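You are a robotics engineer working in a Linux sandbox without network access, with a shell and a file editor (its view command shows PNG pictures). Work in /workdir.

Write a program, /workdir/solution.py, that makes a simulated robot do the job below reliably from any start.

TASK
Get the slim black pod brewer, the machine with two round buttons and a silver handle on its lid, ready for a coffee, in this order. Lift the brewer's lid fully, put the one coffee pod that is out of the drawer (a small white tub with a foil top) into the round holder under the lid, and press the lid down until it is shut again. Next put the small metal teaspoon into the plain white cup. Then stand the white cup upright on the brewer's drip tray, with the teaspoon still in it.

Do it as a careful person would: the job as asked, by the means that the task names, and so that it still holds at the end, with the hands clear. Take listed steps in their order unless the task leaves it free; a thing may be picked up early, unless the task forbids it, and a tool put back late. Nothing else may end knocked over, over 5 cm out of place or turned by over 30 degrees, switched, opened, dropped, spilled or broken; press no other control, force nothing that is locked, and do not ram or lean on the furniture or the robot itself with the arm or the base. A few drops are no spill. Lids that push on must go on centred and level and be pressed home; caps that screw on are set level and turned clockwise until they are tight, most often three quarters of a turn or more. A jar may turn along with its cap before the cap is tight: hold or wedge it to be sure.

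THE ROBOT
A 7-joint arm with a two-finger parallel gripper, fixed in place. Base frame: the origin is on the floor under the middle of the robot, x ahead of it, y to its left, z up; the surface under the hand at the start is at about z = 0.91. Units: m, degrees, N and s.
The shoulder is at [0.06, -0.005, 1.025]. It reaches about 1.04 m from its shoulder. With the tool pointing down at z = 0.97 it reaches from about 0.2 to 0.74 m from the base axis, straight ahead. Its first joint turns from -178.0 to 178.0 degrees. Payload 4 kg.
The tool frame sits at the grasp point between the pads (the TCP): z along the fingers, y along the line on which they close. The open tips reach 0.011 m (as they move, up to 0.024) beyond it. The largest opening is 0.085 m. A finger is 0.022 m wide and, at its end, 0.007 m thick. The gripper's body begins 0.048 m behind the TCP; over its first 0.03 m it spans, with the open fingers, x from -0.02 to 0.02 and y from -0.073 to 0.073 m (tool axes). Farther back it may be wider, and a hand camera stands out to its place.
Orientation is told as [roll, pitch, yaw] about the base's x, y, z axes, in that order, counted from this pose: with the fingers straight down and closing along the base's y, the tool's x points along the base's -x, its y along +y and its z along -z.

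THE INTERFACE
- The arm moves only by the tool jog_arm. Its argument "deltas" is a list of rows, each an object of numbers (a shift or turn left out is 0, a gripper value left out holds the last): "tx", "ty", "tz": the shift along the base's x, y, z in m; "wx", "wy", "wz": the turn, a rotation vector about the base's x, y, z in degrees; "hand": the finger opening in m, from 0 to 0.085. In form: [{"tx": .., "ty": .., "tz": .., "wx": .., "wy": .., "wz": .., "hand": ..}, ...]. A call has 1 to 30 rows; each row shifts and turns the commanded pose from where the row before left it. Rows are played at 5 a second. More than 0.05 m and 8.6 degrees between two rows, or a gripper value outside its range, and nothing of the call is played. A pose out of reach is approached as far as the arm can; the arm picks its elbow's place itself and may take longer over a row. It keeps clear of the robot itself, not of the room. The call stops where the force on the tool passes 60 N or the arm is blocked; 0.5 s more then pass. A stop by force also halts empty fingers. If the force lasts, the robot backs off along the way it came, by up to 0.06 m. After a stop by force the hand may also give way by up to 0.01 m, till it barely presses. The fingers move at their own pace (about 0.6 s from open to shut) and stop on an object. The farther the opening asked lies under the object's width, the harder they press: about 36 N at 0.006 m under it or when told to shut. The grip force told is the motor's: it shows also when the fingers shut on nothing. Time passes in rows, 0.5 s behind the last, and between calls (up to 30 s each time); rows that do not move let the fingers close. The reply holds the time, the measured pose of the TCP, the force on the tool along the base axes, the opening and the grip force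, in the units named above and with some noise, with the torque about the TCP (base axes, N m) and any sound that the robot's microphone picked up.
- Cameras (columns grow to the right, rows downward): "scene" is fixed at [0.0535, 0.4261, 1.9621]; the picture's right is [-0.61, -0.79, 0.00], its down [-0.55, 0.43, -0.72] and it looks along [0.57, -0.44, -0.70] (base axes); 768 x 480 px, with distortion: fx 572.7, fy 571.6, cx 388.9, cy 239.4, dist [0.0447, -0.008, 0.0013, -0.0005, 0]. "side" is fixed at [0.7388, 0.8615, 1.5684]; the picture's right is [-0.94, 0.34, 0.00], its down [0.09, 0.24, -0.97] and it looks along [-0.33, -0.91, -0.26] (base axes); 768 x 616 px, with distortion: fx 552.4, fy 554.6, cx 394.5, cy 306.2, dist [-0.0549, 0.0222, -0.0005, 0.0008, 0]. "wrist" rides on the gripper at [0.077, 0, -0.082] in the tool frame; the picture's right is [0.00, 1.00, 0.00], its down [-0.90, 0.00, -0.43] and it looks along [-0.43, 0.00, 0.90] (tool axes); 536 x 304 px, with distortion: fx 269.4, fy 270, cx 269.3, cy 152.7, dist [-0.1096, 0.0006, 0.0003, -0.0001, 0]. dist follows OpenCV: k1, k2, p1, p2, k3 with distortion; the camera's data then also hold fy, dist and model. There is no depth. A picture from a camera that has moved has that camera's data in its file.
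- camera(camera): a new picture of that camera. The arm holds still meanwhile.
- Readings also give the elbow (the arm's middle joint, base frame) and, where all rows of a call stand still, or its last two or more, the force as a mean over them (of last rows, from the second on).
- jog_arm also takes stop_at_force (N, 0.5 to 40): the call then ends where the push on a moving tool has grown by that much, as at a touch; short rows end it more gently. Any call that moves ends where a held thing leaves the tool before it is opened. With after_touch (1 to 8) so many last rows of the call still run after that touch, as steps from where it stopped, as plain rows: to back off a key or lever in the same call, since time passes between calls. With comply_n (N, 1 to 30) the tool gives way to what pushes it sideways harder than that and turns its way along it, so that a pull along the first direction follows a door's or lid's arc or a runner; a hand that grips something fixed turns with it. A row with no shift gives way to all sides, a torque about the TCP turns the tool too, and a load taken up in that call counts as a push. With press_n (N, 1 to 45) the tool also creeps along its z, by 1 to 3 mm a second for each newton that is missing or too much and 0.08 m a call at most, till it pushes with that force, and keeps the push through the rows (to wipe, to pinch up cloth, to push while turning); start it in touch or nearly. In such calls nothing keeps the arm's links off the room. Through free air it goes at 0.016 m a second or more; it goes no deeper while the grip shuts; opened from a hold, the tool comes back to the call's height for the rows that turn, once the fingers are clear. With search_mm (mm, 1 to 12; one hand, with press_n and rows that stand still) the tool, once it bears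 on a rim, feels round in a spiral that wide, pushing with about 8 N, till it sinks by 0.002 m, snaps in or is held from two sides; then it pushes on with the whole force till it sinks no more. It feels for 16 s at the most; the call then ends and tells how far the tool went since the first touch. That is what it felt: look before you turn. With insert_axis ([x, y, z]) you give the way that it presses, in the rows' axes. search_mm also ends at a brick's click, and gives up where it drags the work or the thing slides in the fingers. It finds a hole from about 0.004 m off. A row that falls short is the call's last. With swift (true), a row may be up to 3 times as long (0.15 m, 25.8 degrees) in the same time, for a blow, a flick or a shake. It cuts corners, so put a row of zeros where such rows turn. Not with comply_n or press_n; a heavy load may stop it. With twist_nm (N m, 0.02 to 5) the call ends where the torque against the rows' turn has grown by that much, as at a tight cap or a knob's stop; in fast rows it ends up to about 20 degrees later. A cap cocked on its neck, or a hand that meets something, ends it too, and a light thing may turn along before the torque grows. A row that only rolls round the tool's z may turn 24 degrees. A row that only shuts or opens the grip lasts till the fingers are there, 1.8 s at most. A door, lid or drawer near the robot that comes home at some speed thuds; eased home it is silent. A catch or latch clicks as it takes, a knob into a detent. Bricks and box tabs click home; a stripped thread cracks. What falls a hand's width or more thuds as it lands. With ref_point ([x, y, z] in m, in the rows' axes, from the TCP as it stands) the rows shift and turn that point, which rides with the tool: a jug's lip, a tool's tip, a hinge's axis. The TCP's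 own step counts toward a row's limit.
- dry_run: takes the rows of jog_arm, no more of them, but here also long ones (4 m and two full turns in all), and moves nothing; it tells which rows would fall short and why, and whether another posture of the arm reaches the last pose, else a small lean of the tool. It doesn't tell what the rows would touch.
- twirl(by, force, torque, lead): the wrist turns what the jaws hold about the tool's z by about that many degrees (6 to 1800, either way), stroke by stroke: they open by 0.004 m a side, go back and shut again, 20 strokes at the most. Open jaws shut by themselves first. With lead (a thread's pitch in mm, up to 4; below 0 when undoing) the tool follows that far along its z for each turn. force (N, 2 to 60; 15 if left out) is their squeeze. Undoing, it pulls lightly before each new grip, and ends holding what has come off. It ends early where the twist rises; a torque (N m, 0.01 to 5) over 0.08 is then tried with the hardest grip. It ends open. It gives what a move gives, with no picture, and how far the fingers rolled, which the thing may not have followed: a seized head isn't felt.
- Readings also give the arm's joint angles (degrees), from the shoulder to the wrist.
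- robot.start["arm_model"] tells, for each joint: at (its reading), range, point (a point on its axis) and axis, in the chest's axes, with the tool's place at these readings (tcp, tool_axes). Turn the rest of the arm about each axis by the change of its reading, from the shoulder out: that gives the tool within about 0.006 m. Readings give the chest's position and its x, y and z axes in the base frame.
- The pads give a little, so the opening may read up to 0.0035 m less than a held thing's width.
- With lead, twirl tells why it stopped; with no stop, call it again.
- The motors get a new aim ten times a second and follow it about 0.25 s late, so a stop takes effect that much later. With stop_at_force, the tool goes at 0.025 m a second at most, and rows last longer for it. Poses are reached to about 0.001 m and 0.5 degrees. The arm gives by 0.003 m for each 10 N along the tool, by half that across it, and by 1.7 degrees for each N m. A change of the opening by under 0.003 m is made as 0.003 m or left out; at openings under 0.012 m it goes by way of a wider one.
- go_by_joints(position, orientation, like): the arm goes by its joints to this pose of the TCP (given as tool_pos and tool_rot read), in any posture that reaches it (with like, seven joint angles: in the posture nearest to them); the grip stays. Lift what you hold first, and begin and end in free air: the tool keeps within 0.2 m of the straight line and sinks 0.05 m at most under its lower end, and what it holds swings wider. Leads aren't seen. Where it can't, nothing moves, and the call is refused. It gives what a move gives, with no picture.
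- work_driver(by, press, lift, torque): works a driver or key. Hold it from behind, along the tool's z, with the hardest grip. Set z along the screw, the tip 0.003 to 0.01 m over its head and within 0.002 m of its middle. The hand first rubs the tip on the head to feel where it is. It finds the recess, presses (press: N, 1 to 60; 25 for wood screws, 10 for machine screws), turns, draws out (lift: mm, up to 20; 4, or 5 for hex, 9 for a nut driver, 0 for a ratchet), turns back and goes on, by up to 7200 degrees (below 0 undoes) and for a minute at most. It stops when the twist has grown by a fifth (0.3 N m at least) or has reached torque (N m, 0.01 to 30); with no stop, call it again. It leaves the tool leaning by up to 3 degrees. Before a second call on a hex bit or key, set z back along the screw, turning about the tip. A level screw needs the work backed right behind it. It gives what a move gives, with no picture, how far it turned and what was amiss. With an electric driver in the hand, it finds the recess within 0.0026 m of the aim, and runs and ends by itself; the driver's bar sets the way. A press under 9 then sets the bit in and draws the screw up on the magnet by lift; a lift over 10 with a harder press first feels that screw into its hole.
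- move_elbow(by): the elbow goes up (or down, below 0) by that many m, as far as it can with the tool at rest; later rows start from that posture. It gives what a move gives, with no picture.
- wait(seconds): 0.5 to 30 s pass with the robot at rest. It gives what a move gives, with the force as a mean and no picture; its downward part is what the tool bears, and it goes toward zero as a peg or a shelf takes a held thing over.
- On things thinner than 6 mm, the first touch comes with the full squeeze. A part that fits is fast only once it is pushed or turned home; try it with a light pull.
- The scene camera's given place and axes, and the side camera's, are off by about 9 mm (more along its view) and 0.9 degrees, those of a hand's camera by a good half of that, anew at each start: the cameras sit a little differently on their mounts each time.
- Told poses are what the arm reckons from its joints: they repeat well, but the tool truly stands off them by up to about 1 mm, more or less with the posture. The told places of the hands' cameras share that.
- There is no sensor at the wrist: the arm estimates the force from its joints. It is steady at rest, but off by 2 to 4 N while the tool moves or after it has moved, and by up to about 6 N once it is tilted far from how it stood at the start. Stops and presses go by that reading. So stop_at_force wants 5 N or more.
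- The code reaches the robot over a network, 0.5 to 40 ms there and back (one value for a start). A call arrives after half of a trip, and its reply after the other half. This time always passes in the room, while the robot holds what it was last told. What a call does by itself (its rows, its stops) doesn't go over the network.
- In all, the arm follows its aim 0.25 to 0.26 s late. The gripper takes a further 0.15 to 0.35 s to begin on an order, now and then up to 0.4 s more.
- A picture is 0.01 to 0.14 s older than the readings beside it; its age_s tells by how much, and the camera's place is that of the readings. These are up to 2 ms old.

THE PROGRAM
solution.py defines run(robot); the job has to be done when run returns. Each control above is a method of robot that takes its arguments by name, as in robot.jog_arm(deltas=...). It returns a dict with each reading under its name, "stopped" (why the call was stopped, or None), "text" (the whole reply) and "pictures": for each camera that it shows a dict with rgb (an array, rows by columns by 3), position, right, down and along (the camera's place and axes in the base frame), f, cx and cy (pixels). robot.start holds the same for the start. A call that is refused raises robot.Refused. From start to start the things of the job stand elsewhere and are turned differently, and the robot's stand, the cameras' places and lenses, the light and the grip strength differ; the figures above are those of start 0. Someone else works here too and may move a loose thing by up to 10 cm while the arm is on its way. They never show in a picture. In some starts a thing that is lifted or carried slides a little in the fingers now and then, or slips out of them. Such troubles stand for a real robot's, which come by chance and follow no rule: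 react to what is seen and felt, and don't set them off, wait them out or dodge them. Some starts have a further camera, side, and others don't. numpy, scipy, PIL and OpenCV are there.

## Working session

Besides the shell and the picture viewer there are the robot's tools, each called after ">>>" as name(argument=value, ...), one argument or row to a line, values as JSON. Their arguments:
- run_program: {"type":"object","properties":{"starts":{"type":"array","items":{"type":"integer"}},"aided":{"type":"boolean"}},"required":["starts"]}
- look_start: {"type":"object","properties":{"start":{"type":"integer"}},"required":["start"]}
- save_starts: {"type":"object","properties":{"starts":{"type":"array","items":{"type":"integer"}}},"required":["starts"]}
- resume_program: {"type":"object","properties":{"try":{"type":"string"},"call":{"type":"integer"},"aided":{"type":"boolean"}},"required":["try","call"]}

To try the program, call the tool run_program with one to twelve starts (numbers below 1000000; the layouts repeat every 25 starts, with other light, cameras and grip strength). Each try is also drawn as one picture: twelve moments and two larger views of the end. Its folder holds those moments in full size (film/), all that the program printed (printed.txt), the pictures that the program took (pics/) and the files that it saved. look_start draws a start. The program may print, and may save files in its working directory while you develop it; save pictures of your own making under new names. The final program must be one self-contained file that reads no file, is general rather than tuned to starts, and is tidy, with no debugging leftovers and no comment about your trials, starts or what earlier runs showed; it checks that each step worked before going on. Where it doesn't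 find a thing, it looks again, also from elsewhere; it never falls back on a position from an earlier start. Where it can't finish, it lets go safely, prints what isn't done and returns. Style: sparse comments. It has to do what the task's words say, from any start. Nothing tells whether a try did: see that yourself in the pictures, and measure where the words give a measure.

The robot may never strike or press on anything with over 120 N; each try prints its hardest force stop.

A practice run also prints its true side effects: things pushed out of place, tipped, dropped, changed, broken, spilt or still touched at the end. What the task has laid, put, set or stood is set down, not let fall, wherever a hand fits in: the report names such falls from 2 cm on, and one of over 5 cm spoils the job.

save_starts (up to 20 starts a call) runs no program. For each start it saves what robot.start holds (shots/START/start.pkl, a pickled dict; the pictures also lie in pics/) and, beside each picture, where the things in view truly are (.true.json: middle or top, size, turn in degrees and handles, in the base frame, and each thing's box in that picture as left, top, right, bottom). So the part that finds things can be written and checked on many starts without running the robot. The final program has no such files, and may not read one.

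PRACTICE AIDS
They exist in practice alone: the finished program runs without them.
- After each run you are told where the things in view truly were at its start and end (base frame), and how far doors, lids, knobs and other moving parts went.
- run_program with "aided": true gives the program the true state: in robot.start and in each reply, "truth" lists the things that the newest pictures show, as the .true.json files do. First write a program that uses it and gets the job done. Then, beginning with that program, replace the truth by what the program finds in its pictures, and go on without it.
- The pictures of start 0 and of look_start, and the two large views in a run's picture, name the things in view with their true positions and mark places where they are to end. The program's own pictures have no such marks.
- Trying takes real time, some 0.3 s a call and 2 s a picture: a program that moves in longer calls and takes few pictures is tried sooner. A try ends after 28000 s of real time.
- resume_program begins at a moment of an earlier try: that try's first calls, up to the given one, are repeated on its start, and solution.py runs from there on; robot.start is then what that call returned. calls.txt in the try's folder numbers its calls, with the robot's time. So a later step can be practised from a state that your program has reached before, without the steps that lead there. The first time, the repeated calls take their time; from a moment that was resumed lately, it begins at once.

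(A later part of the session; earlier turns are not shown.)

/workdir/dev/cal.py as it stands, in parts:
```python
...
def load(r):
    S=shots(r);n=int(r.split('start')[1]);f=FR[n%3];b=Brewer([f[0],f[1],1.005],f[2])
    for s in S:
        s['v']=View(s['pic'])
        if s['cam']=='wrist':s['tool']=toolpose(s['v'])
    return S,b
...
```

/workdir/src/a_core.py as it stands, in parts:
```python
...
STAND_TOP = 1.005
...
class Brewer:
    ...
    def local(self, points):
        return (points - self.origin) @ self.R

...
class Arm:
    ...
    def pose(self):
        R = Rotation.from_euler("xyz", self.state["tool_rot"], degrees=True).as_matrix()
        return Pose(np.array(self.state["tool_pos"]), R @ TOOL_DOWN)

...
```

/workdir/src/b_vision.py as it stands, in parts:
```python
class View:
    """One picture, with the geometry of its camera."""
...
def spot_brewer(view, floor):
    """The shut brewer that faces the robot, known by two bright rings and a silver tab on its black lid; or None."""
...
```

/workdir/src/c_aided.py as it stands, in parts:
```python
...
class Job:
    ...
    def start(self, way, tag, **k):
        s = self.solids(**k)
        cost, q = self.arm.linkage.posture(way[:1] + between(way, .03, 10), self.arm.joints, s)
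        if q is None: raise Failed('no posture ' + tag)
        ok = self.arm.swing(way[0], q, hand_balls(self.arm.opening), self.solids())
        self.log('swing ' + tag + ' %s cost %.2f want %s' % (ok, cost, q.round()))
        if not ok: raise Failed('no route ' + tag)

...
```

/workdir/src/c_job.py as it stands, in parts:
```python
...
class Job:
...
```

>>> run_program(
  starts=[100,101,102,103,104,105,106,107,108,109],
)

```text
start 100: the program ran to its end; ended at 170 s after 107 calls; force stops 0; side effects: none; picture: runs/017_start100/film.png
truly, at the start (base frame, m): brewer lid middle [0.642, 0.171, 1.272], turned to 0.0 degrees (shut 0.0, open 80.0); dark roast pod middle [0.615, 0.198, 1.043], turned 135.0 degrees; teaspoon middle [0.573, 0.049, 1.007], turned 135.0 degrees; coffee cup middle [0.481, 0.141, 1.053], turned 135.0 degrees; brewer's drip tray top [0.631, 0.182, 1.022], turned 135.0 degrees; dishwasher tablet middle [0.468, -0.154, 0.922], turned 135.0 degrees; dishwasher tablet middle [0.511, -0.197, 0.922], turned 135.0 degrees; dishwasher tablet middle [0.437, -0.185, 0.922], turned 135.0 degrees; tablet tray middle [0.474, -0.191, 0.922], turned 135.0 degrees; dishwasher tablet middle [0.479, -0.228, 0.922], turned 135.0 degrees; pod stand middle [0.606, 0.118, 0.962], turned -135.0 degrees; pod brewer middle [0.679, 0.134, 1.131], turned -135.0 degrees; blue tumbler middle [0.339, -0.339, 0.992], turned 135.0 degrees; brewer tank middle [0.734, 0.079, 1.25], turned -135.0 degrees; pod drawer middle [0.564, 0.161, 0.939], slid to 0.0 (shut 0.0, open 0.25); large cup button middle [0.614, 0.168, 1.286], slid to -0.0 (shut 0.0, open 0.002)
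truly, at the end (base frame, m): brewer lid middle [0.642, 0.171, 1.272], turned to -0.0 degrees (shut 0.0, open 80.0); dark roast pod middle [0.632, 0.18, 1.229], turned 142.0 degrees; brewer top [0.633, 0.18, 1.207], turned -135.0 degrees; teaspoon middle [0.637, 0.198, 1.088], turned 174.0 degrees; coffee cup middle [0.634, 0.179, 1.069], turned 136.0 degrees; brewer's drip tray top [0.631, 0.183, 1.022], turned 135.0 degrees; large cup button middle [0.614, 0.168, 1.286], slid to -0.0 (shut 0.0, open 0.002); small cup button middle [0.645, 0.199, 1.286], slid to -0.0 (shut 0.0, open 0.002); pod drawer middle [0.564, 0.161, 0.939], slid to 0.0 (shut 0.0, open 0.25); pod stand middle [0.606, 0.118, 0.962], turned -135.0 degrees; pod brewer middle [0.679, 0.134, 1.131], turned -135.0 degrees; ice button middle [0.773, 0.337, 1.18], slid to -0.0 (shut 0.0, open 0.002); sealed water jug middle [0.684, 0.49, 1.047], turned -135.0 degrees; brewer tank middle [0.734, 0.079, 1.25], turned -135.0 degrees; ice maker middle [0.849, 0.262, 1.072], turned -135.0 degrees; ice maker lid middle [0.846, 0.264, 1.241], turned to -0.0 degrees (shut 0.0, open 85.0)
truly, parts that move: brewer lid turns from 0 (shut) to 80 (open) degrees: 0 at the start, 0 to 80 on the way, -0 at the end; pod drawer slides from 0 (shut) to 250 (open) mm: 0 at the start, 0 to 0 on the way, 0 at the end; large cup button slides from 0 (shut) to 2 (open) mm: -0 at the start, -0 to -0 on the way, -0 at the end; small cup button slides from 0 (shut) to 2 (open) mm: -0 at the start, -0 to -0 on the way, -0 at the end; ice button slides from 0 (shut) to 2 (open) mm: -0 at the start, -0 to -0 on the way, -0 at the end; ice maker lid turns from 0 (shut) to 85 (open) degrees: -0 at the start, -0 to -0 on the way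, -0 at the end
The brewer is ready.

start 101: the program ran to its end; ended at 4 s after 7 calls; force stops 0; side effects: none; picture: runs/017_start101/film.png
truly, at the start (base frame, m): brewer lid middle [0.571, 0.1, 1.272], turned to 0.0 degrees (shut 0.0, open 80.0); dark roast pod middle [0.544, 0.127, 1.043], turned 135.0 degrees; teaspoon middle [0.502, -0.021, 1.007], turned 135.0 degrees; coffee cup middle [0.41, 0.071, 1.053], turned 135.0 degrees; brewer's drip tray top [0.56, 0.112, 1.022], turned 135.0 degrees; pod brewer middle [0.608, 0.064, 1.131], turned -135.0 degrees; dishwasher tablet middle [0.397, -0.225, 0.922], turned 135.0 degrees; pod stand middle [0.536, 0.048, 0.962], turned -135.0 degrees; dishwasher tablet middle [0.44, -0.267, 0.922], turned 135.0 degrees; tablet tray middle [0.403, -0.262, 0.922], turned 135.0 degrees; brewer tank middle [0.663, 0.008, 1.25], turned -135.0 degrees; dishwasher tablet middle [0.366, -0.256, 0.922], turned 135.0 degrees; dishwasher tablet middle [0.409, -0.298, 0.922], turned 135.0 degrees; large cup button middle [0.543, 0.098, 1.286], slid to -0.0 (shut 0.0, open 0.002); pod drawer middle [0.493, 0.09, 0.939], slid to 0.0 (shut 0.0, open 0.25); coffee pod box middle [0.727, -0.122, 1.332], turned -135.0 degrees
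truly, at the end (base frame, m): brewer lid middle [0.571, 0.1, 1.272], turned to 0.0 degrees (shut 0.0, open 80.0); dark roast pod middle [0.544, 0.127, 1.043], turned 135.0 degrees; teaspoon middle [0.502, -0.021, 1.007], turned 135.0 degrees; coffee cup middle [0.41, 0.071, 1.053], turned 135.0 degrees; brewer's drip tray top [0.56, 0.112, 1.022], turned 135.0 degrees; large cup button middle [0.543, 0.098, 1.286], slid to -0.0 (shut 0.0, open 0.002); small cup button middle [0.574, 0.129, 1.286], slid to -0.0 (shut 0.0, open 0.002); pod brewer middle [0.608, 0.064, 1.131], turned -135.0 degrees; pod stand middle [0.536, 0.048, 0.962], turned -135.0 degrees; dishwasher tablet middle [0.397, -0.225, 0.922], turned 135.0 degrees; brewer tank middle [0.663, 0.008, 1.25], turned -135.0 degrees; pod drawer middle [0.493, 0.09, 0.939], slid to 0.0 (shut 0.0, open 0.25); dishwasher tablet middle [0.366, -0.256, 0.922], turned 135.0 degrees; tablet tray middle [0.403, -0.262, 0.922], turned 135.0 degrees; dishwasher tablet middle [0.44, -0.267, 0.922], turned 135.0 degrees; dishwasher tablet middle [0.409, -0.298, 0.922], turned 135.0 degrees
truly, parts that move: brewer lid turns from 0 (shut) to 80 (open) degrees: 0 at the start, 0 to 0 on the way, 0 at the end; large cup button slides from 0 (shut) to 2 (open) mm: -0 at the start, -0 to -0 on the way, -0 at the end; pod drawer slides from 0 (shut) to 250 (open) mm: 0 at the start, 0 to 0 on the way, 0 at the end; small cup button slides from 0 (shut) to 2 (open) mm: -0 at the start, -0 to -0 on the way, -0 at the end
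find brewer: the hand cannot get in front of it
find brewer: the hand cannot get in front of it
find brewer: the hand cannot get in front of it
find brewer: the hand cannot get in front of it
find brewer: the hand cannot get in front of it
find brewer: the hand cannot get in front of it
Not done: find the brewer, lift the lid, put the pod into the holder, shut the lid, put the teaspoon into the cup, stand the cup on the drip tray

start 102: the program ran to its end; ended at 200 s after 123 calls; force stops 0; side effects: none; picture: runs/017_start102/film.png
truly, at the start (base frame, m): brewer lid middle [0.483, 0.425, 1.272], turned to 0.0 degrees (shut 0.0, open 80.0); dark roast pod middle [0.445, 0.425, 1.043], turned -180.0 degrees; teaspoon middle [0.52, 0.29, 1.007], turned -180.0 degrees; coffee cup middle [0.39, 0.29, 1.053], turned 180.0 degrees; brewer's drip tray top [0.467, 0.425, 1.022], turned 180.0 degrees; dishwasher tablet middle [0.59, 0.072, 0.922], turned -180.0 degrees; dishwasher tablet middle [0.59, 0.028, 0.922], turned -180.0 degrees; tablet tray middle [0.62, 0.05, 0.922], turned -180.0 degrees; dishwasher tablet middle [0.65, 0.072, 0.922], turned -180.0 degrees; dishwasher tablet middle [0.65, 0.028, 0.922], turned -180.0 degrees; blue tumbler middle [0.629, -0.15, 0.992], turned 180.0 degrees; pod stand middle [0.495, 0.363, 0.962], turned -90.0 degrees; pod drawer middle [0.435, 0.362, 0.939], slid to 0.0 (shut 0.0, open 0.25); pod brewer middle [0.535, 0.425, 1.131], turned -90.0 degrees; large cup button middle [0.465, 0.403, 1.286], slid to -0.0 (shut 0.0, open 0.002); brewer tank middle [0.613, 0.425, 1.25], turned -90.0 degrees
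truly, at the end (base frame, m): brewer lid middle [0.483, 0.426, 1.272], turned to -0.0 degrees (shut 0.0, open 80.0); dark roast pod middle [0.47, 0.427, 1.229], turned 178.0 degrees; teaspoon middle [0.468, 0.445, 1.088], turned -164.0 degrees; coffee cup middle [0.472, 0.426, 1.069], turned -164.0 degrees; brewer's drip tray top [0.467, 0.426, 1.022], turned 180.0 degrees; small cup button middle [0.465, 0.448, 1.286], slid to -0.0 (shut 0.0, open 0.002); large cup button middle [0.465, 0.404, 1.286], slid to -0.0 (shut 0.0, open 0.002); pod brewer middle [0.535, 0.426, 1.131], turned -90.0 degrees; ice button middle [0.458, 0.635, 1.18], slid to -0.0 (shut 0.0, open 0.002); pod stand middle [0.495, 0.363, 0.962], turned -90.0 degrees; pod drawer middle [0.435, 0.362, 0.939], slid to 0.0 (shut 0.0, open 0.25); brewer tank middle [0.613, 0.425, 1.25], turned -90.0 degrees; sealed water jug middle [0.287, 0.68, 1.047], turned -90.0 degrees; ice maker lid middle [0.562, 0.635, 1.241], turned to -0.0 degrees (shut 0.0, open 85.0); white cloth middle [0.205, 0.504, 0.921], its own corners [[0.114, 0.56, 0.921], [0.115, 0.559, 0.923], [0.308, 0.522, 0.923], [0.309, 0.523, 0.921]], 58% lying open; ice maker middle [0.565, 0.635, 1.072], turned -90.0 degrees
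truly, parts that move: brewer lid turns from 0 (shut) to 80 (open) degrees: 0 at the start, 0 to 80 on the way, -0 at the end; pod drawer slides from 0 (shut) to 250 (open) mm: 0 at the start, 0 to 0 on the way, 0 at the end; large cup button slides from 0 (shut) to 2 (open) mm: -0 at the start, -0 to -0 on the way, -0 at the end; small cup button slides from 0 (shut) to 2 (open) mm: -0 at the start, -0 to -0 on the way, -0 at the end; ice button slides from 0 (shut) to 2 (open) mm: -0 at the start, -0 to -0 on the way, -0 at the end; ice maker lid turns from 0 (shut) to 85 (open) degrees: -0 at the start, -0 to -0 on the way, -0 at the end; dishwasher start button slides from 0 (shut) to 2 (open) mm: -0 at the start, -0 to -0 on the way, -0 at the end
shut lid: the arm fell short
The brewer is ready.

start 103: the program ran to its end; ended at 341 s after 242 calls; force stops 0; side effects: none; picture: runs/017_start103/film.png
truly, at the start (base frame, m): brewer lid middle [0.642, 0.171, 1.272], turned to 0.0 degrees (shut 0.0, open 80.0); dark roast pod middle [0.615, 0.198, 1.043], turned 135.0 degrees; teaspoon middle [0.573, 0.049, 1.007], turned 135.0 degrees; coffee cup middle [0.481, 0.141, 1.053], turned 135.0 degrees; brewer's drip tray top [0.631, 0.182, 1.022], turned 135.0 degrees; dishwasher tablet middle [0.468, -0.154, 0.922], turned 135.0 degrees; dishwasher tablet middle [0.511, -0.197, 0.922], turned 135.0 degrees; dishwasher tablet middle [0.437, -0.185, 0.922], turned 135.0 degrees; tablet tray middle [0.474, -0.191, 0.922], turned 135.0 degrees; dishwasher tablet middle [0.479, -0.228, 0.922], turned 135.0 degrees; pod stand middle [0.606, 0.118, 0.962], turned -135.0 degrees; pod brewer middle [0.679, 0.134, 1.131], turned -135.0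 degrees; blue tumbler middle [0.339, -0.339, 0.992], turned 135.0 degrees; brewer tank middle [0.734, 0.079, 1.25], turned -135.0 degrees; pod drawer middle [0.564, 0.161, 0.939], slid to 0.0 (shut 0.0, open 0.25); large cup button middle [0.614, 0.168, 1.286], slid to -0.0 (shut 0.0, open 0.002)
truly, at the end (base frame, m): brewer lid middle [0.642, 0.171, 1.272], turned to -0.0 degrees (shut 0.0, open 80.0); dark roast pod middle [0.634, 0.18, 1.229], turned 146.0 degrees; teaspoon middle [0.641, 0.196, 1.088], turned 163.0 degrees; coffee cup middle [0.633, 0.179, 1.069], turned 135.0 degrees; brewer's drip tray top [0.631, 0.183, 1.022], turned 135.0 degrees; small cup button middle [0.645, 0.2, 1.286], slid to -0.0 (shut 0.0, open 0.002); large cup button middle [0.614, 0.168, 1.286], slid to -0.0 (shut 0.0, open 0.002); pod brewer middle [0.679, 0.134, 1.131], turned -135.0 degrees; ice button middle [0.773, 0.337, 1.18], slid to -0.0 (shut 0.0, open 0.002); pod drawer middle [0.564, 0.161, 0.939], slid to 0.0 (shut 0.0, open 0.25); pod stand middle [0.606, 0.118, 0.962], turned -135.0 degrees; brewer tank middle [0.734, 0.079, 1.25], turned -135.0 degrees; sealed water jug middle [0.684, 0.49, 1.047], turned -135.0 degrees; ice maker lid middle [0.846, 0.264, 1.241], turned to -0.0 degrees (shut 0.0, open 85.0); white cloth middle [0.502, 0.423, 0.921], its own corners [[0.477, 0.528, 0.921], [0.477, 0.527, 0.923], [0.586, 0.363, 0.923], [0.589, 0.364, 0.921]], 58% lying open; ice maker middle [0.849, 0.262, 1.072], turned -135.0 degrees
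truly, parts that move: brewer lid turns from 0 (shut) to 80 (open) degrees: 0 at the start, 0 to 80 on the way, -0 at the end; pod drawer slides from 0 (shut) to 250 (open) mm: 0 at the start, 0 to 0 on the way, 0 at the end; large cup button slides from 0 (shut) to 2 (open) mm: -0 at the start, -0 to -0 on the way, -0 at the end; small cup button slides from 0 (shut) to 2 (open) mm: -0 at the start, -0 to -0 on the way, -0 at the end; ice button slides from 0 (shut) to 2 (open) mm: -0 at the start, -0 to -0 on the way, -0 at the end; ice maker lid turns from 0 (shut) to 85 (open) degrees: -0 at the start, -0 to -0 on the way, -0 at the end
put spoon: a thing is no longer where it was seen
put spoon: a thing is no longer where it was seen
put spoon: a thing is no longer where it was seen
put spoon: a thing is no longer where it was seen
put spoon: a thing is no longer where it was seen
The brewer is ready.

start 104: the program ran to its end; ended at 196 s after 117 calls; force stops 0; side effects: none; picture: runs/017_start104/film.png
truly, at the start (base frame, m): brewer lid middle [0.571, 0.1, 1.272], turned to 0.0 degrees (shut 0.0, open 80.0); dark roast pod middle [0.544, 0.127, 1.043], turned 135.0 degrees; teaspoon middle [0.502, -0.021, 1.007], turned 135.0 degrees; coffee cup middle [0.41, 0.071, 1.053], turned 135.0 degrees; brewer's drip tray top [0.56, 0.112, 1.022], turned 135.0 degrees; pod brewer middle [0.608, 0.064, 1.131], turned -135.0 degrees; dishwasher tablet middle [0.397, -0.225, 0.922], turned 135.0 degrees; pod stand middle [0.536, 0.048, 0.962], turned -135.0 degrees; dishwasher tablet middle [0.44, -0.267, 0.922], turned 135.0 degrees; tablet tray middle [0.403, -0.262, 0.922], turned 135.0 degrees; brewer tank middle [0.663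, 0.008, 1.25], turned -135.0 degrees; dishwasher tablet middle [0.366, -0.256, 0.922], turned 135.0 degrees; dishwasher tablet middle [0.409, -0.298, 0.922], turned 135.0 degrees; large cup button middle [0.543, 0.098, 1.286], slid to -0.0 (shut 0.0, open 0.002); pod drawer middle [0.493, 0.09, 0.939], slid to 0.0 (shut 0.0, open 0.25); coffee pod box middle [0.727, -0.122, 1.332], turned -135.0 degrees
truly, at the end (base frame, m): brewer lid middle [0.571, 0.1, 1.272], turned to -0.0 degrees (shut 0.0, open 80.0); dark roast pod middle [0.563, 0.109, 1.229], turned 142.0 degrees; brewer top [0.562, 0.11, 1.207], turned -135.0 degrees; teaspoon middle [0.563, 0.13, 1.089], turned 177.0 degrees; coffee cup middle [0.562, 0.11, 1.069], turned 150.0 degrees; brewer's drip tray top [0.56, 0.112, 1.022], turned 135.0 degrees; large cup button middle [0.543, 0.098, 1.286], slid to -0.0 (shut 0.0, open 0.002); small cup button middle [0.574, 0.129, 1.286], slid to -0.0 (shut 0.0, open 0.002); pod drawer middle [0.493, 0.09, 0.939], slid to 0.0 (shut 0.0, open 0.25); white cloth middle [0.431, 0.353, 0.921], its own corners [[0.406, 0.457, 0.921], [0.406, 0.456, 0.923], [0.516, 0.292, 0.923], [0.518, 0.293, 0.921]], 58% lying open; pod stand middle [0.536, 0.048, 0.962], turned -135.0 degrees; pod brewer middle [0.608, 0.064, 1.131], turned -135.0 degrees; ice button middle [0.702, 0.267, 1.18], slid to -0.0 (shut 0.0, open 0.002); sealed water jug middle [0.613, 0.419, 1.047], turned -135.0 degrees; brewer tank middle [0.663, 0.009, 1.25], turned -135.0 degrees; ice maker middle [0.778, 0.191, 1.072], turned -135.0 degrees
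truly, parts that move: brewer lid turns from 0 (shut) to 80 (open) degrees: 0 at the start, 0 to 80 on the way, -0 at the end; large cup button slides from 0 (shut) to 2 (open) mm: -0 at the start, -0 to -0 on the way, -0 at the end; pod drawer slides from 0 (shut) to 250 (open) mm: 0 at the start, 0 to 0 on the way, 0 at the end; small cup button slides from 0 (shut) to 2 (open) mm: -0 at the start, -0 to -0 on the way, -0 at the end; ice button slides from 0 (shut) to 2 (open) mm: -0 at the start, -0 to -0 on the way, -0 at the end; ice maker lid turns from 0 (shut) to 85 (open) degrees: -0 at the start, -0 to -0 on the way, -0 at the end
The brewer is ready.

start 105: the program ran to its end; ended at 200 s after 121 calls; force stops 0; side effects: none; picture: runs/017_start105/film.png
truly, at the start (base frame, m): brewer lid middle [0.483, 0.425, 1.272], turned to 0.0 degrees (shut 0.0, open 80.0); dark roast pod middle [0.445, 0.425, 1.043], turned -180.0 degrees; teaspoon middle [0.52, 0.29, 1.007], turned -180.0 degrees; coffee cup middle [0.39, 0.29, 1.053], turned 180.0 degrees; brewer's drip tray top [0.467, 0.425, 1.022], turned 180.0 degrees; dishwasher tablet middle [0.59, 0.072, 0.922], turned -180.0 degrees; dishwasher tablet middle [0.59, 0.028, 0.922], turned -180.0 degrees; tablet tray middle [0.62, 0.05, 0.922], turned -180.0 degrees; dishwasher tablet middle [0.65, 0.072, 0.922], turned -180.0 degrees; dishwasher tablet middle [0.65, 0.028, 0.922], turned -180.0 degrees; decaf pod middle [0.37, 0.292, 0.95], turned -100.0 degrees; blue tumbler middle [0.629, -0.15, 0.992], turned 180.0 degrees; pod stand middle [0.495, 0.363, 0.962], turned -90.0 degrees; pod drawer middle [0.435, 0.362, 0.939], slid to 0.0 (shut 0.0, open 0.25);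 pod brewer middle [0.535, 0.425, 1.131], turned -90.0 degrees; hazelnut pod middle [0.37, 0.362, 0.95], turned -140.0 degrees
truly, at the end (base frame, m): brewer lid middle [0.483, 0.425, 1.272], turned to -0.0 degrees (shut 0.0, open 80.0); dark roast pod middle [0.47, 0.425, 1.229], turned -175.0 degrees; teaspoon middle [0.464, 0.443, 1.087], turned -165.0 degrees; coffee cup middle [0.471, 0.425, 1.069], turned -165.0 degrees; brewer's drip tray top [0.467, 0.425, 1.022], turned 180.0 degrees; small cup button middle [0.465, 0.447, 1.286], slid to -0.0 (shut 0.0, open 0.002); large cup button middle [0.465, 0.403, 1.286], slid to -0.0 (shut 0.0, open 0.002); pod brewer middle [0.535, 0.425, 1.131], turned -90.0 degrees; ice button middle [0.458, 0.635, 1.18], slid to -0.0 (shut 0.0, open 0.002); hazelnut pod middle [0.37, 0.362, 0.95], turned -140.0 degrees; dark roast pod middle [0.438, 0.432, 0.95], turned -60.0 degrees; pod drawer middle [0.435, 0.362, 0.939], slid to 0.0 (shut 0.0, open 0.25); pod stand middle [0.495, 0.363, 0.962], turned -90.0 degrees; brewer tank middle [0.613, 0.425, 1.25], turned -90.0 degrees; decaf pod middle [0.37, 0.292, 0.95], turned -100.0 degrees; sealed water jug middle [0.287, 0.68, 1.047], turned -90.0 degrees
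truly, parts that move: brewer lid turns from 0 (shut) to 80 (open) degrees: 0 at the start, 0 to 80 on the way, -0 at the end; pod drawer slides from 0 (shut) to 250 (open) mm: 0 at the start, 0 to 0 on the way, 0 at the end; large cup button slides from 0 (shut) to 2 (open) mm: -0 at the start, -0 to -0 on the way, -0 at the end; small cup button slides from 0 (shut) to 2 (open) mm: -0 at the start, -0 to -0 on the way, -0 at the end; ice button slides from 0 (shut) to 2 (open) mm: -0 at the start, -0 to -0 on the way, -0 at the end; ice maker lid turns from 0 (shut) to 85 (open) degrees: -0 at the start, -0 to -0 on the way, -0 at the end
The brewer is ready.

start 106: the program ran to its end; ended at 87 s after 74 calls; force stops 0; side effects: none; picture: runs/017_start106/film.png
truly, at the start (base frame, m): brewer lid middle [0.642, 0.171, 1.272], turned to 0.0 degrees (shut 0.0, open 80.0); dark roast pod middle [0.615, 0.198, 1.043], turned 135.0 degrees; teaspoon middle [0.573, 0.049, 1.007], turned 135.0 degrees; coffee cup middle [0.481, 0.141, 1.053], turned 135.0 degrees; brewer's drip tray top [0.631, 0.182, 1.022], turned 135.0 degrees; dishwasher tablet middle [0.468, -0.154, 0.922], turned 135.0 degrees; dishwasher tablet middle [0.511, -0.197, 0.922], turned 135.0 degrees; dishwasher tablet middle [0.437, -0.185, 0.922], turned 135.0 degrees; tablet tray middle [0.474, -0.191, 0.922], turned 135.0 degrees; dishwasher tablet middle [0.479, -0.228, 0.922], turned 135.0 degrees; pod stand middle [0.606, 0.118, 0.962], turned -135.0 degrees; pod brewer middle [0.679, 0.134, 1.131], turned -135.0 degrees; blue tumbler middle [0.339, -0.339, 0.992], turned 135.0 degrees; brewer tank middle [0.734, 0.079, 1.25], turned -135.0 degrees; pod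 drawer middle [0.564, 0.161, 0.939], slid to 0.0 (shut 0.0, open 0.25); large cup button middle [0.614, 0.168, 1.286], slid to -0.0 (shut 0.0, open 0.002)
truly, at the end (base frame, m): brewer lid middle [0.664, 0.15, 1.342], turned to 80.0 degrees (shut 0.0, open 80.0); dark roast pod middle [0.669, 0.165, 1.043], turned 134.0 degrees; teaspoon middle [0.573, 0.049, 1.007], turned 135.0 degrees; coffee cup middle [0.481, 0.141, 1.053], turned 135.0 degrees; brewer's drip tray top [0.631, 0.183, 1.022], turned 135.0 degrees; large cup button middle [0.656, 0.127, 1.362], slid to -0.0 (shut 0.0, open 0.002); small cup button middle [0.688, 0.158, 1.362], slid to -0.0 (shut 0.0, open 0.002); brewer tank middle [0.734, 0.079, 1.25], turned -135.0 degrees; ice button middle [0.773, 0.337, 1.18], slid to -0.0 (shut 0.0, open 0.002); ice maker lid middle [0.846, 0.264, 1.241], turned to -0.0 degrees (shut 0.0, open 85.0); pod brewer middle [0.679, 0.135, 1.131], turned -135.0 degrees; garlic jar middle [0.663, 0.154, 1.677], turned -150.0 degrees; chili paste jar middle [0.584, 0.075, 1.675], turned -150.0 degrees; oregano jar middle [0.62, 0.118, 1.693], turned -150.0 degrees; salt canister middle [0.721, 0.198, 1.694], turned -150.0 degrees; garlic paste jar middle [0.542, 0.033, 1.68], turned -150.0 degrees
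truly, parts that move: brewer lid turns from 0 (shut) to 80 (open) degrees: 0 at the start, 0 to 80 on the way, 80 at the end; pod drawer slides from 0 (shut) to 250 (open) mm: 0 at the start, 0 to 0 on the way, 0 at the end; large cup button slides from 0 (shut) to 2 (open) mm: -0 at the start, -0 to -0 on the way, -0 at the end; small cup button slides from 0 (shut) to 2 (open) mm: -0 at the start, -0 to -0 on the way, -0 at the end; ice button slides from 0 (shut) to 2 (open) mm: -0 at the start, -0 to -0 on the way, -0 at the end; ice maker lid turns from 0 (shut) to 85 (open) degrees: -0 at the start, -0 to -0 on the way, -0 at the end
load pod: the hand cannot get at it
load pod: the hand cannot get at it
load pod: the hand cannot get at it
load pod: the hand cannot get at it
load pod: the hand cannot get at it
load pod: the hand cannot get at it
Not done: put the pod into the holder, shut the lid, put the teaspoon into the cup, stand the cup on the drip tray

start 107: the program ran to its end; ended at 199 s after 120 calls; force stops 0; side effects: none; picture: runs/017_start107/film.png
truly, at the start (base frame, m): brewer lid middle [0.571, 0.1, 1.272], turned to 0.0 degrees (shut 0.0, open 80.0); dark roast pod middle [0.544, 0.127, 1.043], turned 135.0 degrees; teaspoon middle [0.502, -0.021, 1.007], turned 135.0 degrees; coffee cup middle [0.41, 0.071, 1.053], turned 135.0 degrees; brewer's drip tray top [0.56, 0.112, 1.022], turned 135.0 degrees; pod brewer middle [0.608, 0.064, 1.131], turned -135.0 degrees; dishwasher tablet middle [0.397, -0.225, 0.922], turned 135.0 degrees; pod stand middle [0.536, 0.048, 0.962], turned -135.0 degrees; dishwasher tablet middle [0.44, -0.267, 0.922], turned 135.0 degrees; tablet tray middle [0.403, -0.262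, 0.922], turned 135.0 degrees; brewer tank middle [0.663, 0.008, 1.25], turned -135.0 degrees; dishwasher tablet middle [0.366, -0.256, 0.922], turned 135.0 degrees; dishwasher tablet middle [0.409, -0.298, 0.922], turned 135.0 degrees; large cup button middle [0.543, 0.098, 1.286], slid to -0.0 (shut 0.0, open 0.002); pod drawer middle [0.493, 0.09, 0.939], slid to 0.0 (shut 0.0, open 0.25); decaf pod middle [0.397, 0.086, 0.95], turned -145.0 degrees
truly, at the end (base frame, m): brewer lid middle [0.572, 0.101, 1.272], turned to -0.0 degrees (shut 0.0, open 80.0); dark roast pod middle [0.563, 0.11, 1.229], turned 141.0 degrees; brewer top [0.563, 0.111, 1.207], turned -135.0 degrees; teaspoon middle [0.568, 0.128, 1.088], turned 176.0 degrees; coffee cup middle [0.566, 0.108, 1.069], turned 149.0 degrees; brewer's drip tray top [0.561, 0.113, 1.022], turned 135.0 degrees; hazelnut pod middle [0.447, 0.136, 0.95], turned 175.0 degrees; decaf pod middle [0.397, 0.086, 0.95], turned -145.0 degrees; large cup button middle [0.544, 0.099, 1.286], slid to -0.0 (shut 0.0, open 0.002); small cup button middle [0.575, 0.13, 1.286], slid to -0.0 (shut 0.0, open 0.002); pod drawer middle [0.493, 0.09, 0.939], slid to 0.0 (shut 0.0, open 0.25); white cloth middle [0.431, 0.353, 0.921], its own corners [[0.406, 0.457, 0.921], [0.406, 0.456, 0.923], [0.516, 0.292, 0.923], [0.518, 0.293, 0.921]], 58% lying open; pod stand middle [0.536, 0.048, 0.962], turned -135.0 degrees; pod brewer middle [0.609, 0.064, 1.131], turned -135.0 degrees; ice button middle [0.702, 0.267, 1.18], slid to -0.0 (shut 0.0, open 0.002); sealed water jug middle [0.613, 0.419, 1.047], turned -135.0 degrees
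truly, parts that move: brewer lid turns from 0 (shut) to 80 (open) degrees: 0 at the start, 0 to 80 on the way, -0 at the end; large cup button slides from 0 (shut) to 2 (open) mm: -0 at the start, -0 to -0 on the way, -0 at the end; pod drawer slides from 0 (shut) to 250 (open) mm: 0 at the start, 0 to 0 on the way, 0 at the end; small cup button slides from 0 (shut) to 2 (open) mm: -0 at the start, -0 to -0 on the way, -0 at the end; ice button slides from 0 (shut) to 2 (open) mm: -0 at the start, -0 to -0 on the way, -0 at the end; ice maker lid turns from 0 (shut) to 85 (open) degrees: -0 at the start, -0 to -0 on the way, -0 at the end
The brewer is ready.

start 108: the program ran to its end; ended at 192 s after 118 calls; force stops 0; side effects: none; picture: runs/017_start108/film.png
truly, at the start (base frame, m): brewer lid middle [0.483, 0.425, 1.272], turned to 0.0 degrees (shut 0.0, open 80.0); dark roast pod middle [0.445, 0.425, 1.043], turned -180.0 degrees; teaspoon middle [0.52, 0.29, 1.007], turned -180.0 degrees; coffee cup middle [0.39, 0.29, 1.053], turned 180.0 degrees; brewer's drip tray top [0.467, 0.425, 1.022], turned 180.0 degrees; dishwasher tablet middle [0.59, 0.072, 0.922], turned -180.0 degrees; dishwasher tablet middle [0.59, 0.028, 0.922], turned -180.0 degrees; tablet tray middle [0.62, 0.05, 0.922], turned -180.0 degrees; dishwasher tablet middle [0.65, 0.072, 0.922], turned -180.0 degrees; dishwasher tablet middle [0.65, 0.028, 0.922], turned -180.0 degrees; decaf pod middle [0.37, 0.292, 0.95], turned -100.0 degrees; blue tumbler middle [0.629, -0.15, 0.992], turned 180.0 degrees; pod stand middle [0.495, 0.363, 0.962], turned -90.0 degrees; pod drawer middle [0.435, 0.362, 0.939], slid to 0.0 (shut 0.0, open 0.25);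 pod brewer middle [0.535, 0.425, 1.131], turned -90.0 degrees; hazelnut pod middle [0.37, 0.362, 0.95], turned -140.0 degrees
truly, at the end (base frame, m): brewer lid middle [0.483, 0.425, 1.272], turned to -0.0 degrees (shut 0.0, open 80.0); dark roast pod middle [0.471, 0.424, 1.229], turned -174.0 degrees; teaspoon middle [0.466, 0.444, 1.088], turned -164.0 degrees; coffee cup middle [0.471, 0.425, 1.069], turned -165.0 degrees; brewer's drip tray top [0.467, 0.425, 1.022], turned 180.0 degrees; small cup button middle [0.465, 0.447, 1.286], slid to -0.0 (shut 0.0, open 0.002); large cup button middle [0.465, 0.403, 1.286], slid to -0.0 (shut 0.0, open 0.002); pod brewer middle [0.535, 0.425, 1.131], turned -90.0 degrees; ice button middle [0.458, 0.635, 1.18], slid to -0.0 (shut 0.0, open 0.002); hazelnut pod middle [0.37, 0.362, 0.95], turned -140.0 degrees; pod stand middle [0.495, 0.363, 0.962], turned -90.0 degrees; pod drawer middle [0.435, 0.362, 0.939], slid to 0.0 (shut 0.0, open 0.25); brewer tank middle [0.613, 0.425, 1.25], turned -90.0 degrees; decaf pod middle [0.37, 0.292, 0.95], turned -100.0 degrees; sealed water jug middle [0.287, 0.68, 1.047], turned -90.0 degrees; ice maker lid middle [0.562, 0.635, 1.241], turned to -0.0 degrees (shut 0.0, open 85.0)
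truly, parts that move: brewer lid turns from 0 (shut) to 80 (open) degrees: 0 at the start, 0 to 80 on the way, -0 at the end; pod drawer slides from 0 (shut) to 250 (open) mm: 0 at the start, 0 to 0 on the way, 0 at the end; large cup button slides from 0 (shut) to 2 (open) mm: -0 at the start, -0 to -0 on the way, -0 at the end; small cup button slides from 0 (shut) to 2 (open) mm: -0 at the start, -0 to -0 on the way, -0 at the end; ice button slides from 0 (shut) to 2 (open) mm: -0 at the start, -0 to -0 on the way, -0 at the end; ice maker lid turns from 0 (shut) to 85 (open) degrees: -0 at the start, -0 to -0 on the way, -0 at the end
The brewer is ready.

start 109: the program ran to its end; ended at 162 s after 105 calls; force stops 0; side effects: none; picture: runs/017_start109/film.png
truly, at the start (base frame, m): brewer lid middle [0.642, 0.171, 1.272], turned to 0.0 degrees (shut 0.0, open 80.0); dark roast pod middle [0.615, 0.198, 1.043], turned 135.0 degrees; teaspoon middle [0.573, 0.049, 1.007], turned 135.0 degrees; coffee cup middle [0.481, 0.141, 1.053], turned 135.0 degrees; brewer's drip tray top [0.631, 0.182, 1.022], turned 135.0 degrees; dishwasher tablet middle [0.468, -0.154, 0.922], turned 135.0 degrees; dishwasher tablet middle [0.511, -0.197, 0.922], turned 135.0 degrees; dishwasher tablet middle [0.437, -0.185, 0.922], turned 135.0 degrees; tablet tray middle [0.474, -0.191, 0.922], turned 135.0 degrees; dishwasher tablet middle [0.479, -0.228, 0.922], turned 135.0 degrees; pod stand middle [0.606, 0.118, 0.962], turned -135.0 degrees; pod brewer middle [0.679, 0.134, 1.131], turned -135.0 degrees; blue tumbler middle [0.339, -0.339, 0.992], turned 135.0 degrees; brewer tank middle [0.734, 0.079, 1.25], turned -135.0 degrees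; pod drawer middle [0.564, 0.161, 0.939], slid to 0.0 (shut 0.0, open 0.25); large cup button middle [0.614, 0.168, 1.286], slid to -0.0 (shut 0.0, open 0.002)
truly, at the end (base frame, m): brewer lid middle [0.642, 0.171, 1.272], turned to -0.0 degrees (shut 0.0, open 80.0); dark roast pod middle [0.632, 0.181, 1.229], turned 140.0 degrees; teaspoon middle [0.639, 0.197, 1.088], turned 164.0 degrees; coffee cup middle [0.634, 0.178, 1.069], turned 135.0 degrees; brewer's drip tray top [0.631, 0.182, 1.022], turned 135.0 degrees; small cup button middle [0.645, 0.199, 1.286], slid to -0.0 (shut 0.0, open 0.002); large cup button middle [0.614, 0.168, 1.286], slid to -0.0 (shut 0.0, open 0.002); pod brewer middle [0.679, 0.134, 1.131], turned -135.0 degrees; ice button middle [0.773, 0.337, 1.18], slid to -0.0 (shut 0.0, open 0.002); pod drawer middle [0.564, 0.161, 0.939], slid to 0.0 (shut 0.0, open 0.25); pod stand middle [0.606, 0.118, 0.962], turned -135.0 degrees; brewer tank middle [0.734, 0.079, 1.25], turned -135.0 degrees; sealed water jug middle [0.684, 0.49, 1.047], turned -135.0 degrees; ice maker lid middle [0.846, 0.264, 1.241], turned to -0.0 degrees (shut 0.0, open 85.0); white cloth middle [0.502, 0.423, 0.921], its own corners [[0.477, 0.528, 0.921], [0.477, 0.527, 0.923], [0.586, 0.363, 0.923], [0.589, 0.364, 0.921]], 58% lying open; ice maker middle [0.849, 0.262, 1.072], turned -135.0 degrees
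truly, parts that move: brewer lid turns from 0 (shut) to 80 (open) degrees: 0 at the start, 0 to 80 on the way, -0 at the end; pod drawer slides from 0 (shut) to 250 (open) mm: 0 at the start, 0 to 0 on the way, 0 at the end; large cup button slides from 0 (shut) to 2 (open) mm: -0 at the start, -0 to -0 on the way, -0 at the end; small cup button slides from 0 (shut) to 2 (open) mm: -0 at the start, -0 to -0 on the way, -0 at the end; ice button slides from 0 (shut) to 2 (open) mm: -0 at the start, -0 to -0 on the way, -0 at the end; ice maker lid turns from 0 (shut) to 85 (open) degrees: -0 at the start, -0 to -0 on the way, -0 at the end
The brewer is ready.
```

```bash
cd /workdir && cp solution.py dev/solution_v1.py && cat runs/017_start101/calls.txt | head -20; ls runs/017_start101 runs/017_start101/pics; cat dev/lib.py; cat dev/r1.py; cat dev/m1.py; cat dev/p1.py
```

```text
1 0.1 s camera
2 2.2 s jog_arm
3 2.4 s camera
4 2.8 s camera
5 3.2 s camera
6 3.6 s camera
7 4.1 s camera
runs/017_start101:
calls.txt
film
film.png
pics
printed.txt
solution.py

runs/017_start101/pics:
000_scene.json
000_scene.png
000_side.json
000_side.png
000_wrist.json
000_wrist.png
001_scene.json
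001_scene.png
003_scene.json
003_scene.png
004_scene.json
004_scene.png
005_scene.json
005_scene.png
006_scene.json
006_scene.png
007_scene.json
007_scene.png
exec(''.join(open('/workdir/src/'+f).read()+'\n' for f in('a_core.py','b_vision.py','c_job.py')))
from data import *
np.set_printoptions(suppress=True,precision=4,linewidth=170)
def draw(view,pts,col=(0,255,0),im=None,sc=3,rgb=None):
    if im is None: im=cv2.resize(gam(rgb) if rgb is not None else cv2.cvtColor((255*np.clip(view.grey,0,1)**.7).astype(np.uint8),cv2.COLOR_GRAY2BGR),None,fx=sc,fy=sc,interpolation=cv2.INTER_CUBIC)
    for p in view.pixels(np.reshape(pts,(-1,3))): cv2.circle(im,tuple(((p+.5)*sc-.5).round().astype(int)),1,col,-1)
    return im
from lib import *
from geo import start,truth
import types
def job_at(k,q,cup=True,w=OPEN):
    st=dict(start(k));rb=types.SimpleNamespace(start=st,Refused=RuntimeError)
    j=Job(rb);o={0:(0.6788,0.1344,135),1:(0.6081,0.0636,135),2:(0.535,0.425,180)}[k%3]
    j.brewer=Brewer([o[0],o[1],1.005],o[2])
    if cup:j.cup=Tub(CUP,j.brewer.at(0.145,0.135,0.095),UP)
    setq(j,q,w);return j
def setq(j,q,w=None):
    p=j.arm.linkage.forward(np.array([q],float))[0][0];s=dict(j.arm.state)
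    s.update({'joint angles':list(q),'tool_pos':p.p,'tool_rot':Rotation.from_matrix(p.R@TOOL_DOWN).as_euler('xyz',degrees=True)})
    if w is not None:s['grip_width']=w
    j.arm.state=s
if __name__=='__main__':
  for k,q,cup,pl in((2,[54,2,-34,106,63,80,-105],True,AT_SPOON),(1,[2,-6,12,81,1,105,-170],False,FROM_AFAR)):
    j=job_at(k,q,cup);S=j.fixtures()+(j.cup_solids() or [j.brewer.box((*STAND,0,0.125))]);L=j.arm.linkage;b=hand_balls(OPEN)
    print('links',L.link_clearance(np.array([q]),S),gaps([j.arm.pose],b,S).T.round(3))
    print([round(distance(L.forward(np.array([q]))[1],s).min()-.06,3) for s in S+L.mast])
from lib import *
import sys
S=shots(sys.argv[1]);idx=[int(x) for x in sys.argv[2].split(',')] if len(sys.argv)>2 else range(len(S))
ims=[]
for i in idx:
    s=S[i]
    if s['cam']!='wrist':continue
    im=cv2.resize(gam(s['pic']['rgb']),(402,228),interpolation=cv2.INTER_AREA);cv2.putText(im,f"{i} {s['tag']}",(4,14),0,.5,(0,255,0),1);ims.append(im)
while len(ims)%4: ims.append(ims[0]*0)
cv2.imwrite('/workdir/v/m.png',np.vstack([np.hstack(ims[k:k+4]) for k in range(0,len(ims),4)]))
from lib import *
from geo import start,truth
import time
class Rb:
    class Refused(Exception):pass
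for n in range(3):
    r=Rb();r.start=start(n);t=truth(n)['pod brewer'];j=Job(r);B=j.brewer=Brewer([*t['centre'][:2],1.005],t['yaw']-90)
    j.cup=Tub(CUP,B.at(.145,.135,.095),UP);j.lid_angles=[80]
    def tr(name,plans,grip,sol):
        t0=time.time()
        try:
            p=j.choose(plans,grip,sol);z=p.fetch[1].R[:,2]@B.R;z2=p.place[-1].R[:,2]@B.R
            g=np.minimum(gaps(sampled(p.fetch),hand_balls(grip.wide),sol).min(1),gaps(sampled(p.carry),np.vstack([hand_balls(grip.tight+.006),p.load]),sol).min(1))
            print(n,name,'cost %.2f az %.0f p %.0f -> az %.0f p %.0f'%(p.cost,azimuth_of(-z),np.degrees(np.arcsin(-z[2])),azimuth_of(-z2),np.degrees(np.arcsin(-z2[2]))),{i:round(x*1000) for i,x in enumerate(g) if x<.015},'%.1fs'%(time.time()-t0))
        except Failed as e: print(n,name,'FAILED','%.1fs'%(time.time()-t0))
    for x,y in((.09,0),(.028,0),(.03,.02),(.16,0),(.1,.075),(.04,.1)):
        pod=Tub(POD,B.ground(np.array(x),np.array(y))+POD.height*UP,UP)
        tr('pod %s %s'%(x,y),tub_plans(B,pod,HOLDER+.009*UP,.05),GRIPS[POD],j.fixtures()+j.cup_solids())
    j.lid_angles=[0]
    tr('spoon',spoon_plans(B,Spoon(B.at(.015,.0675,.002),B.R[:,1]),j.cup),SPOON_GRIP,j.fixtures()+j.cup_solids())
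    tr('cup',tub_plans(B,j.cup,TRAY+CUP.height*UP,.008),GRIPS[CUP],j.fixtures())
```

View /workdir/runs/017_start101/film.png

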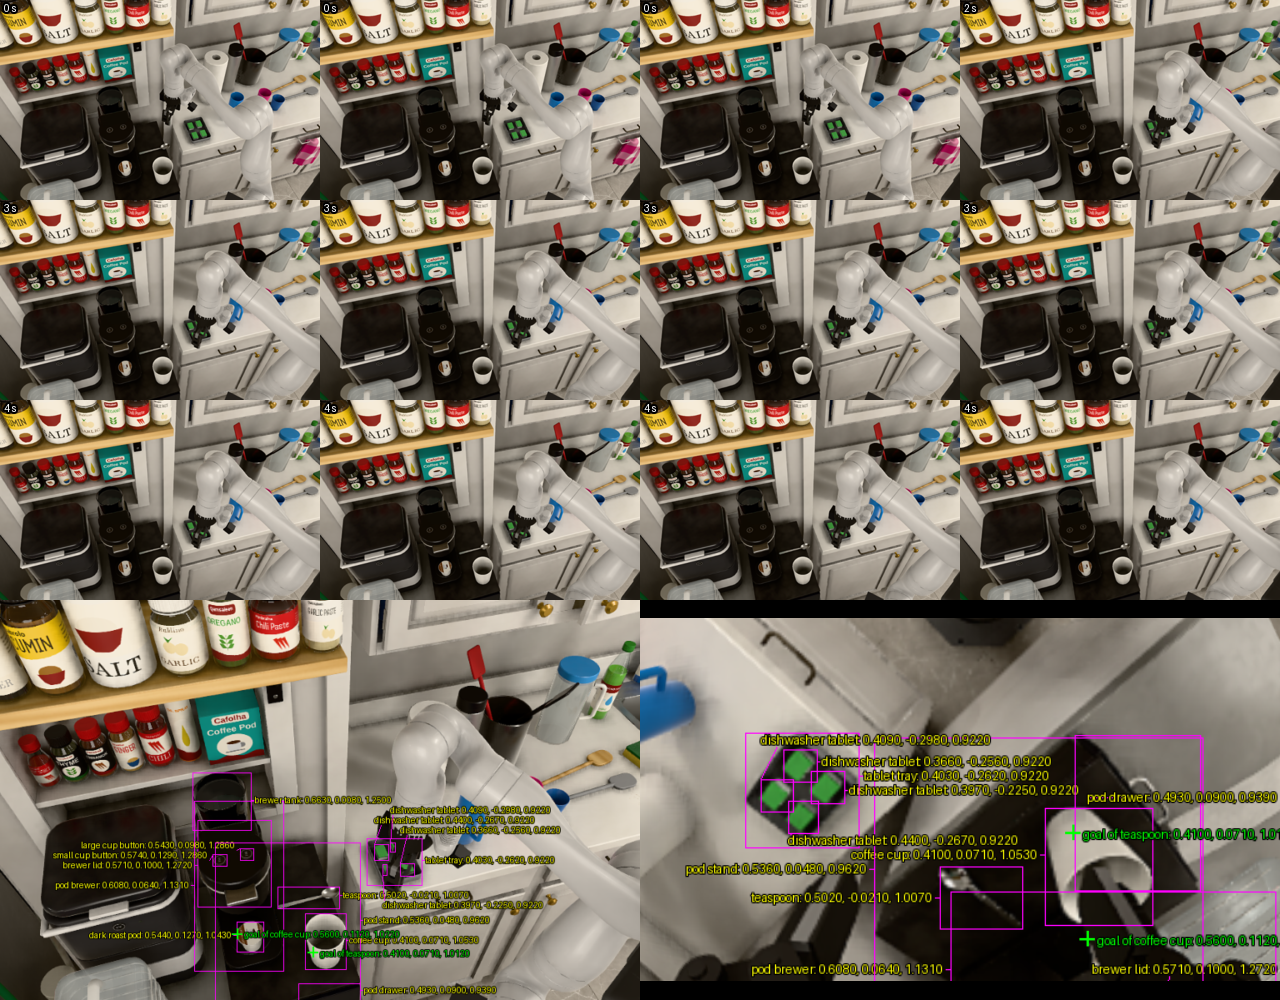

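>>> save_starts(
  starts=[101],
)

```text
shots/101: start.pkl, pics/000_scene.true.json, pics/000_wrist.true.json, pics/000_side.true.json
```

```bash
cd /workdir/dev && cat data.py | head -40; cat > r3.py <<'E'
from lib import *
from r1 import *
import pickle,json
st=pickle.load(open('/workdir/shots/101/start.pkl','rb'))
print(st['joint angles'],st['tool_pos'],st['tool_rot'])
import types
j=Job(types.SimpleNamespace(start=st,Refused=RuntimeError))
b=spot_brewer(View(st['pictures']['scene']),STAND_TOP);print(b.origin,b.facing)
j.brewer=b
print(b.local(j.arm.pose.p))
E
python r3.py; cat ../runs/017_start101/pics/003_scene.json | head -c 1500
```

```text
import json,glob,numpy as np,cv2,os
def shots(run):
    d=glob.glob(f'/workdir/runs/{run}')[0]
    S=json.load(open(d+'/shots.json'));F=[f for f in sorted(glob.glob(d+'/pics/*.png')) if not os.path.basename(f).startswith('000')]
    assert len(S)==len(F),(len(S),len(F))
    for s,f in zip(S,F):
        s['file']=f;s['pic']=json.load(open(f[:-4]+'.json'));s['pic']['rgb']=cv2.imread(f)[:,:,::-1].copy()
    return S
RUNS=[os.path.basename(d) for d in sorted(glob.glob('/workdir/runs/010*'),key=lambda x:int(x.split('start')[1]))]
def gam(rgb,g=.7): return (255*(rgb[:,:,::-1]/255.)**g).astype(np.uint8)
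[-6.9, 17.5, 17.5, 70.7, -5.2, 92.5, -156.6] [0.4778, -0.1398, 1.1293] [0.0, 0.0, 0.0]
[0.5838 0.0537 1.005 ] 134.93758804035994
[-0.0621  0.2117  0.1243]
{"position": [0.1638, 0.476, 1.9855], "right": [-0.8785, -0.4777, 0.0], "down": [-0.355, 0.6528, -0.6691], "along": [0.3197, -0.5879, -0.7431], "f": 635.0, "cx": 388.9, "cy": 239.4, "fy": 633.7, "dist": [0.0447, -0.008, 0.0013, -0.0005, 0], "model": "radial", "age_s": 0.092}
```

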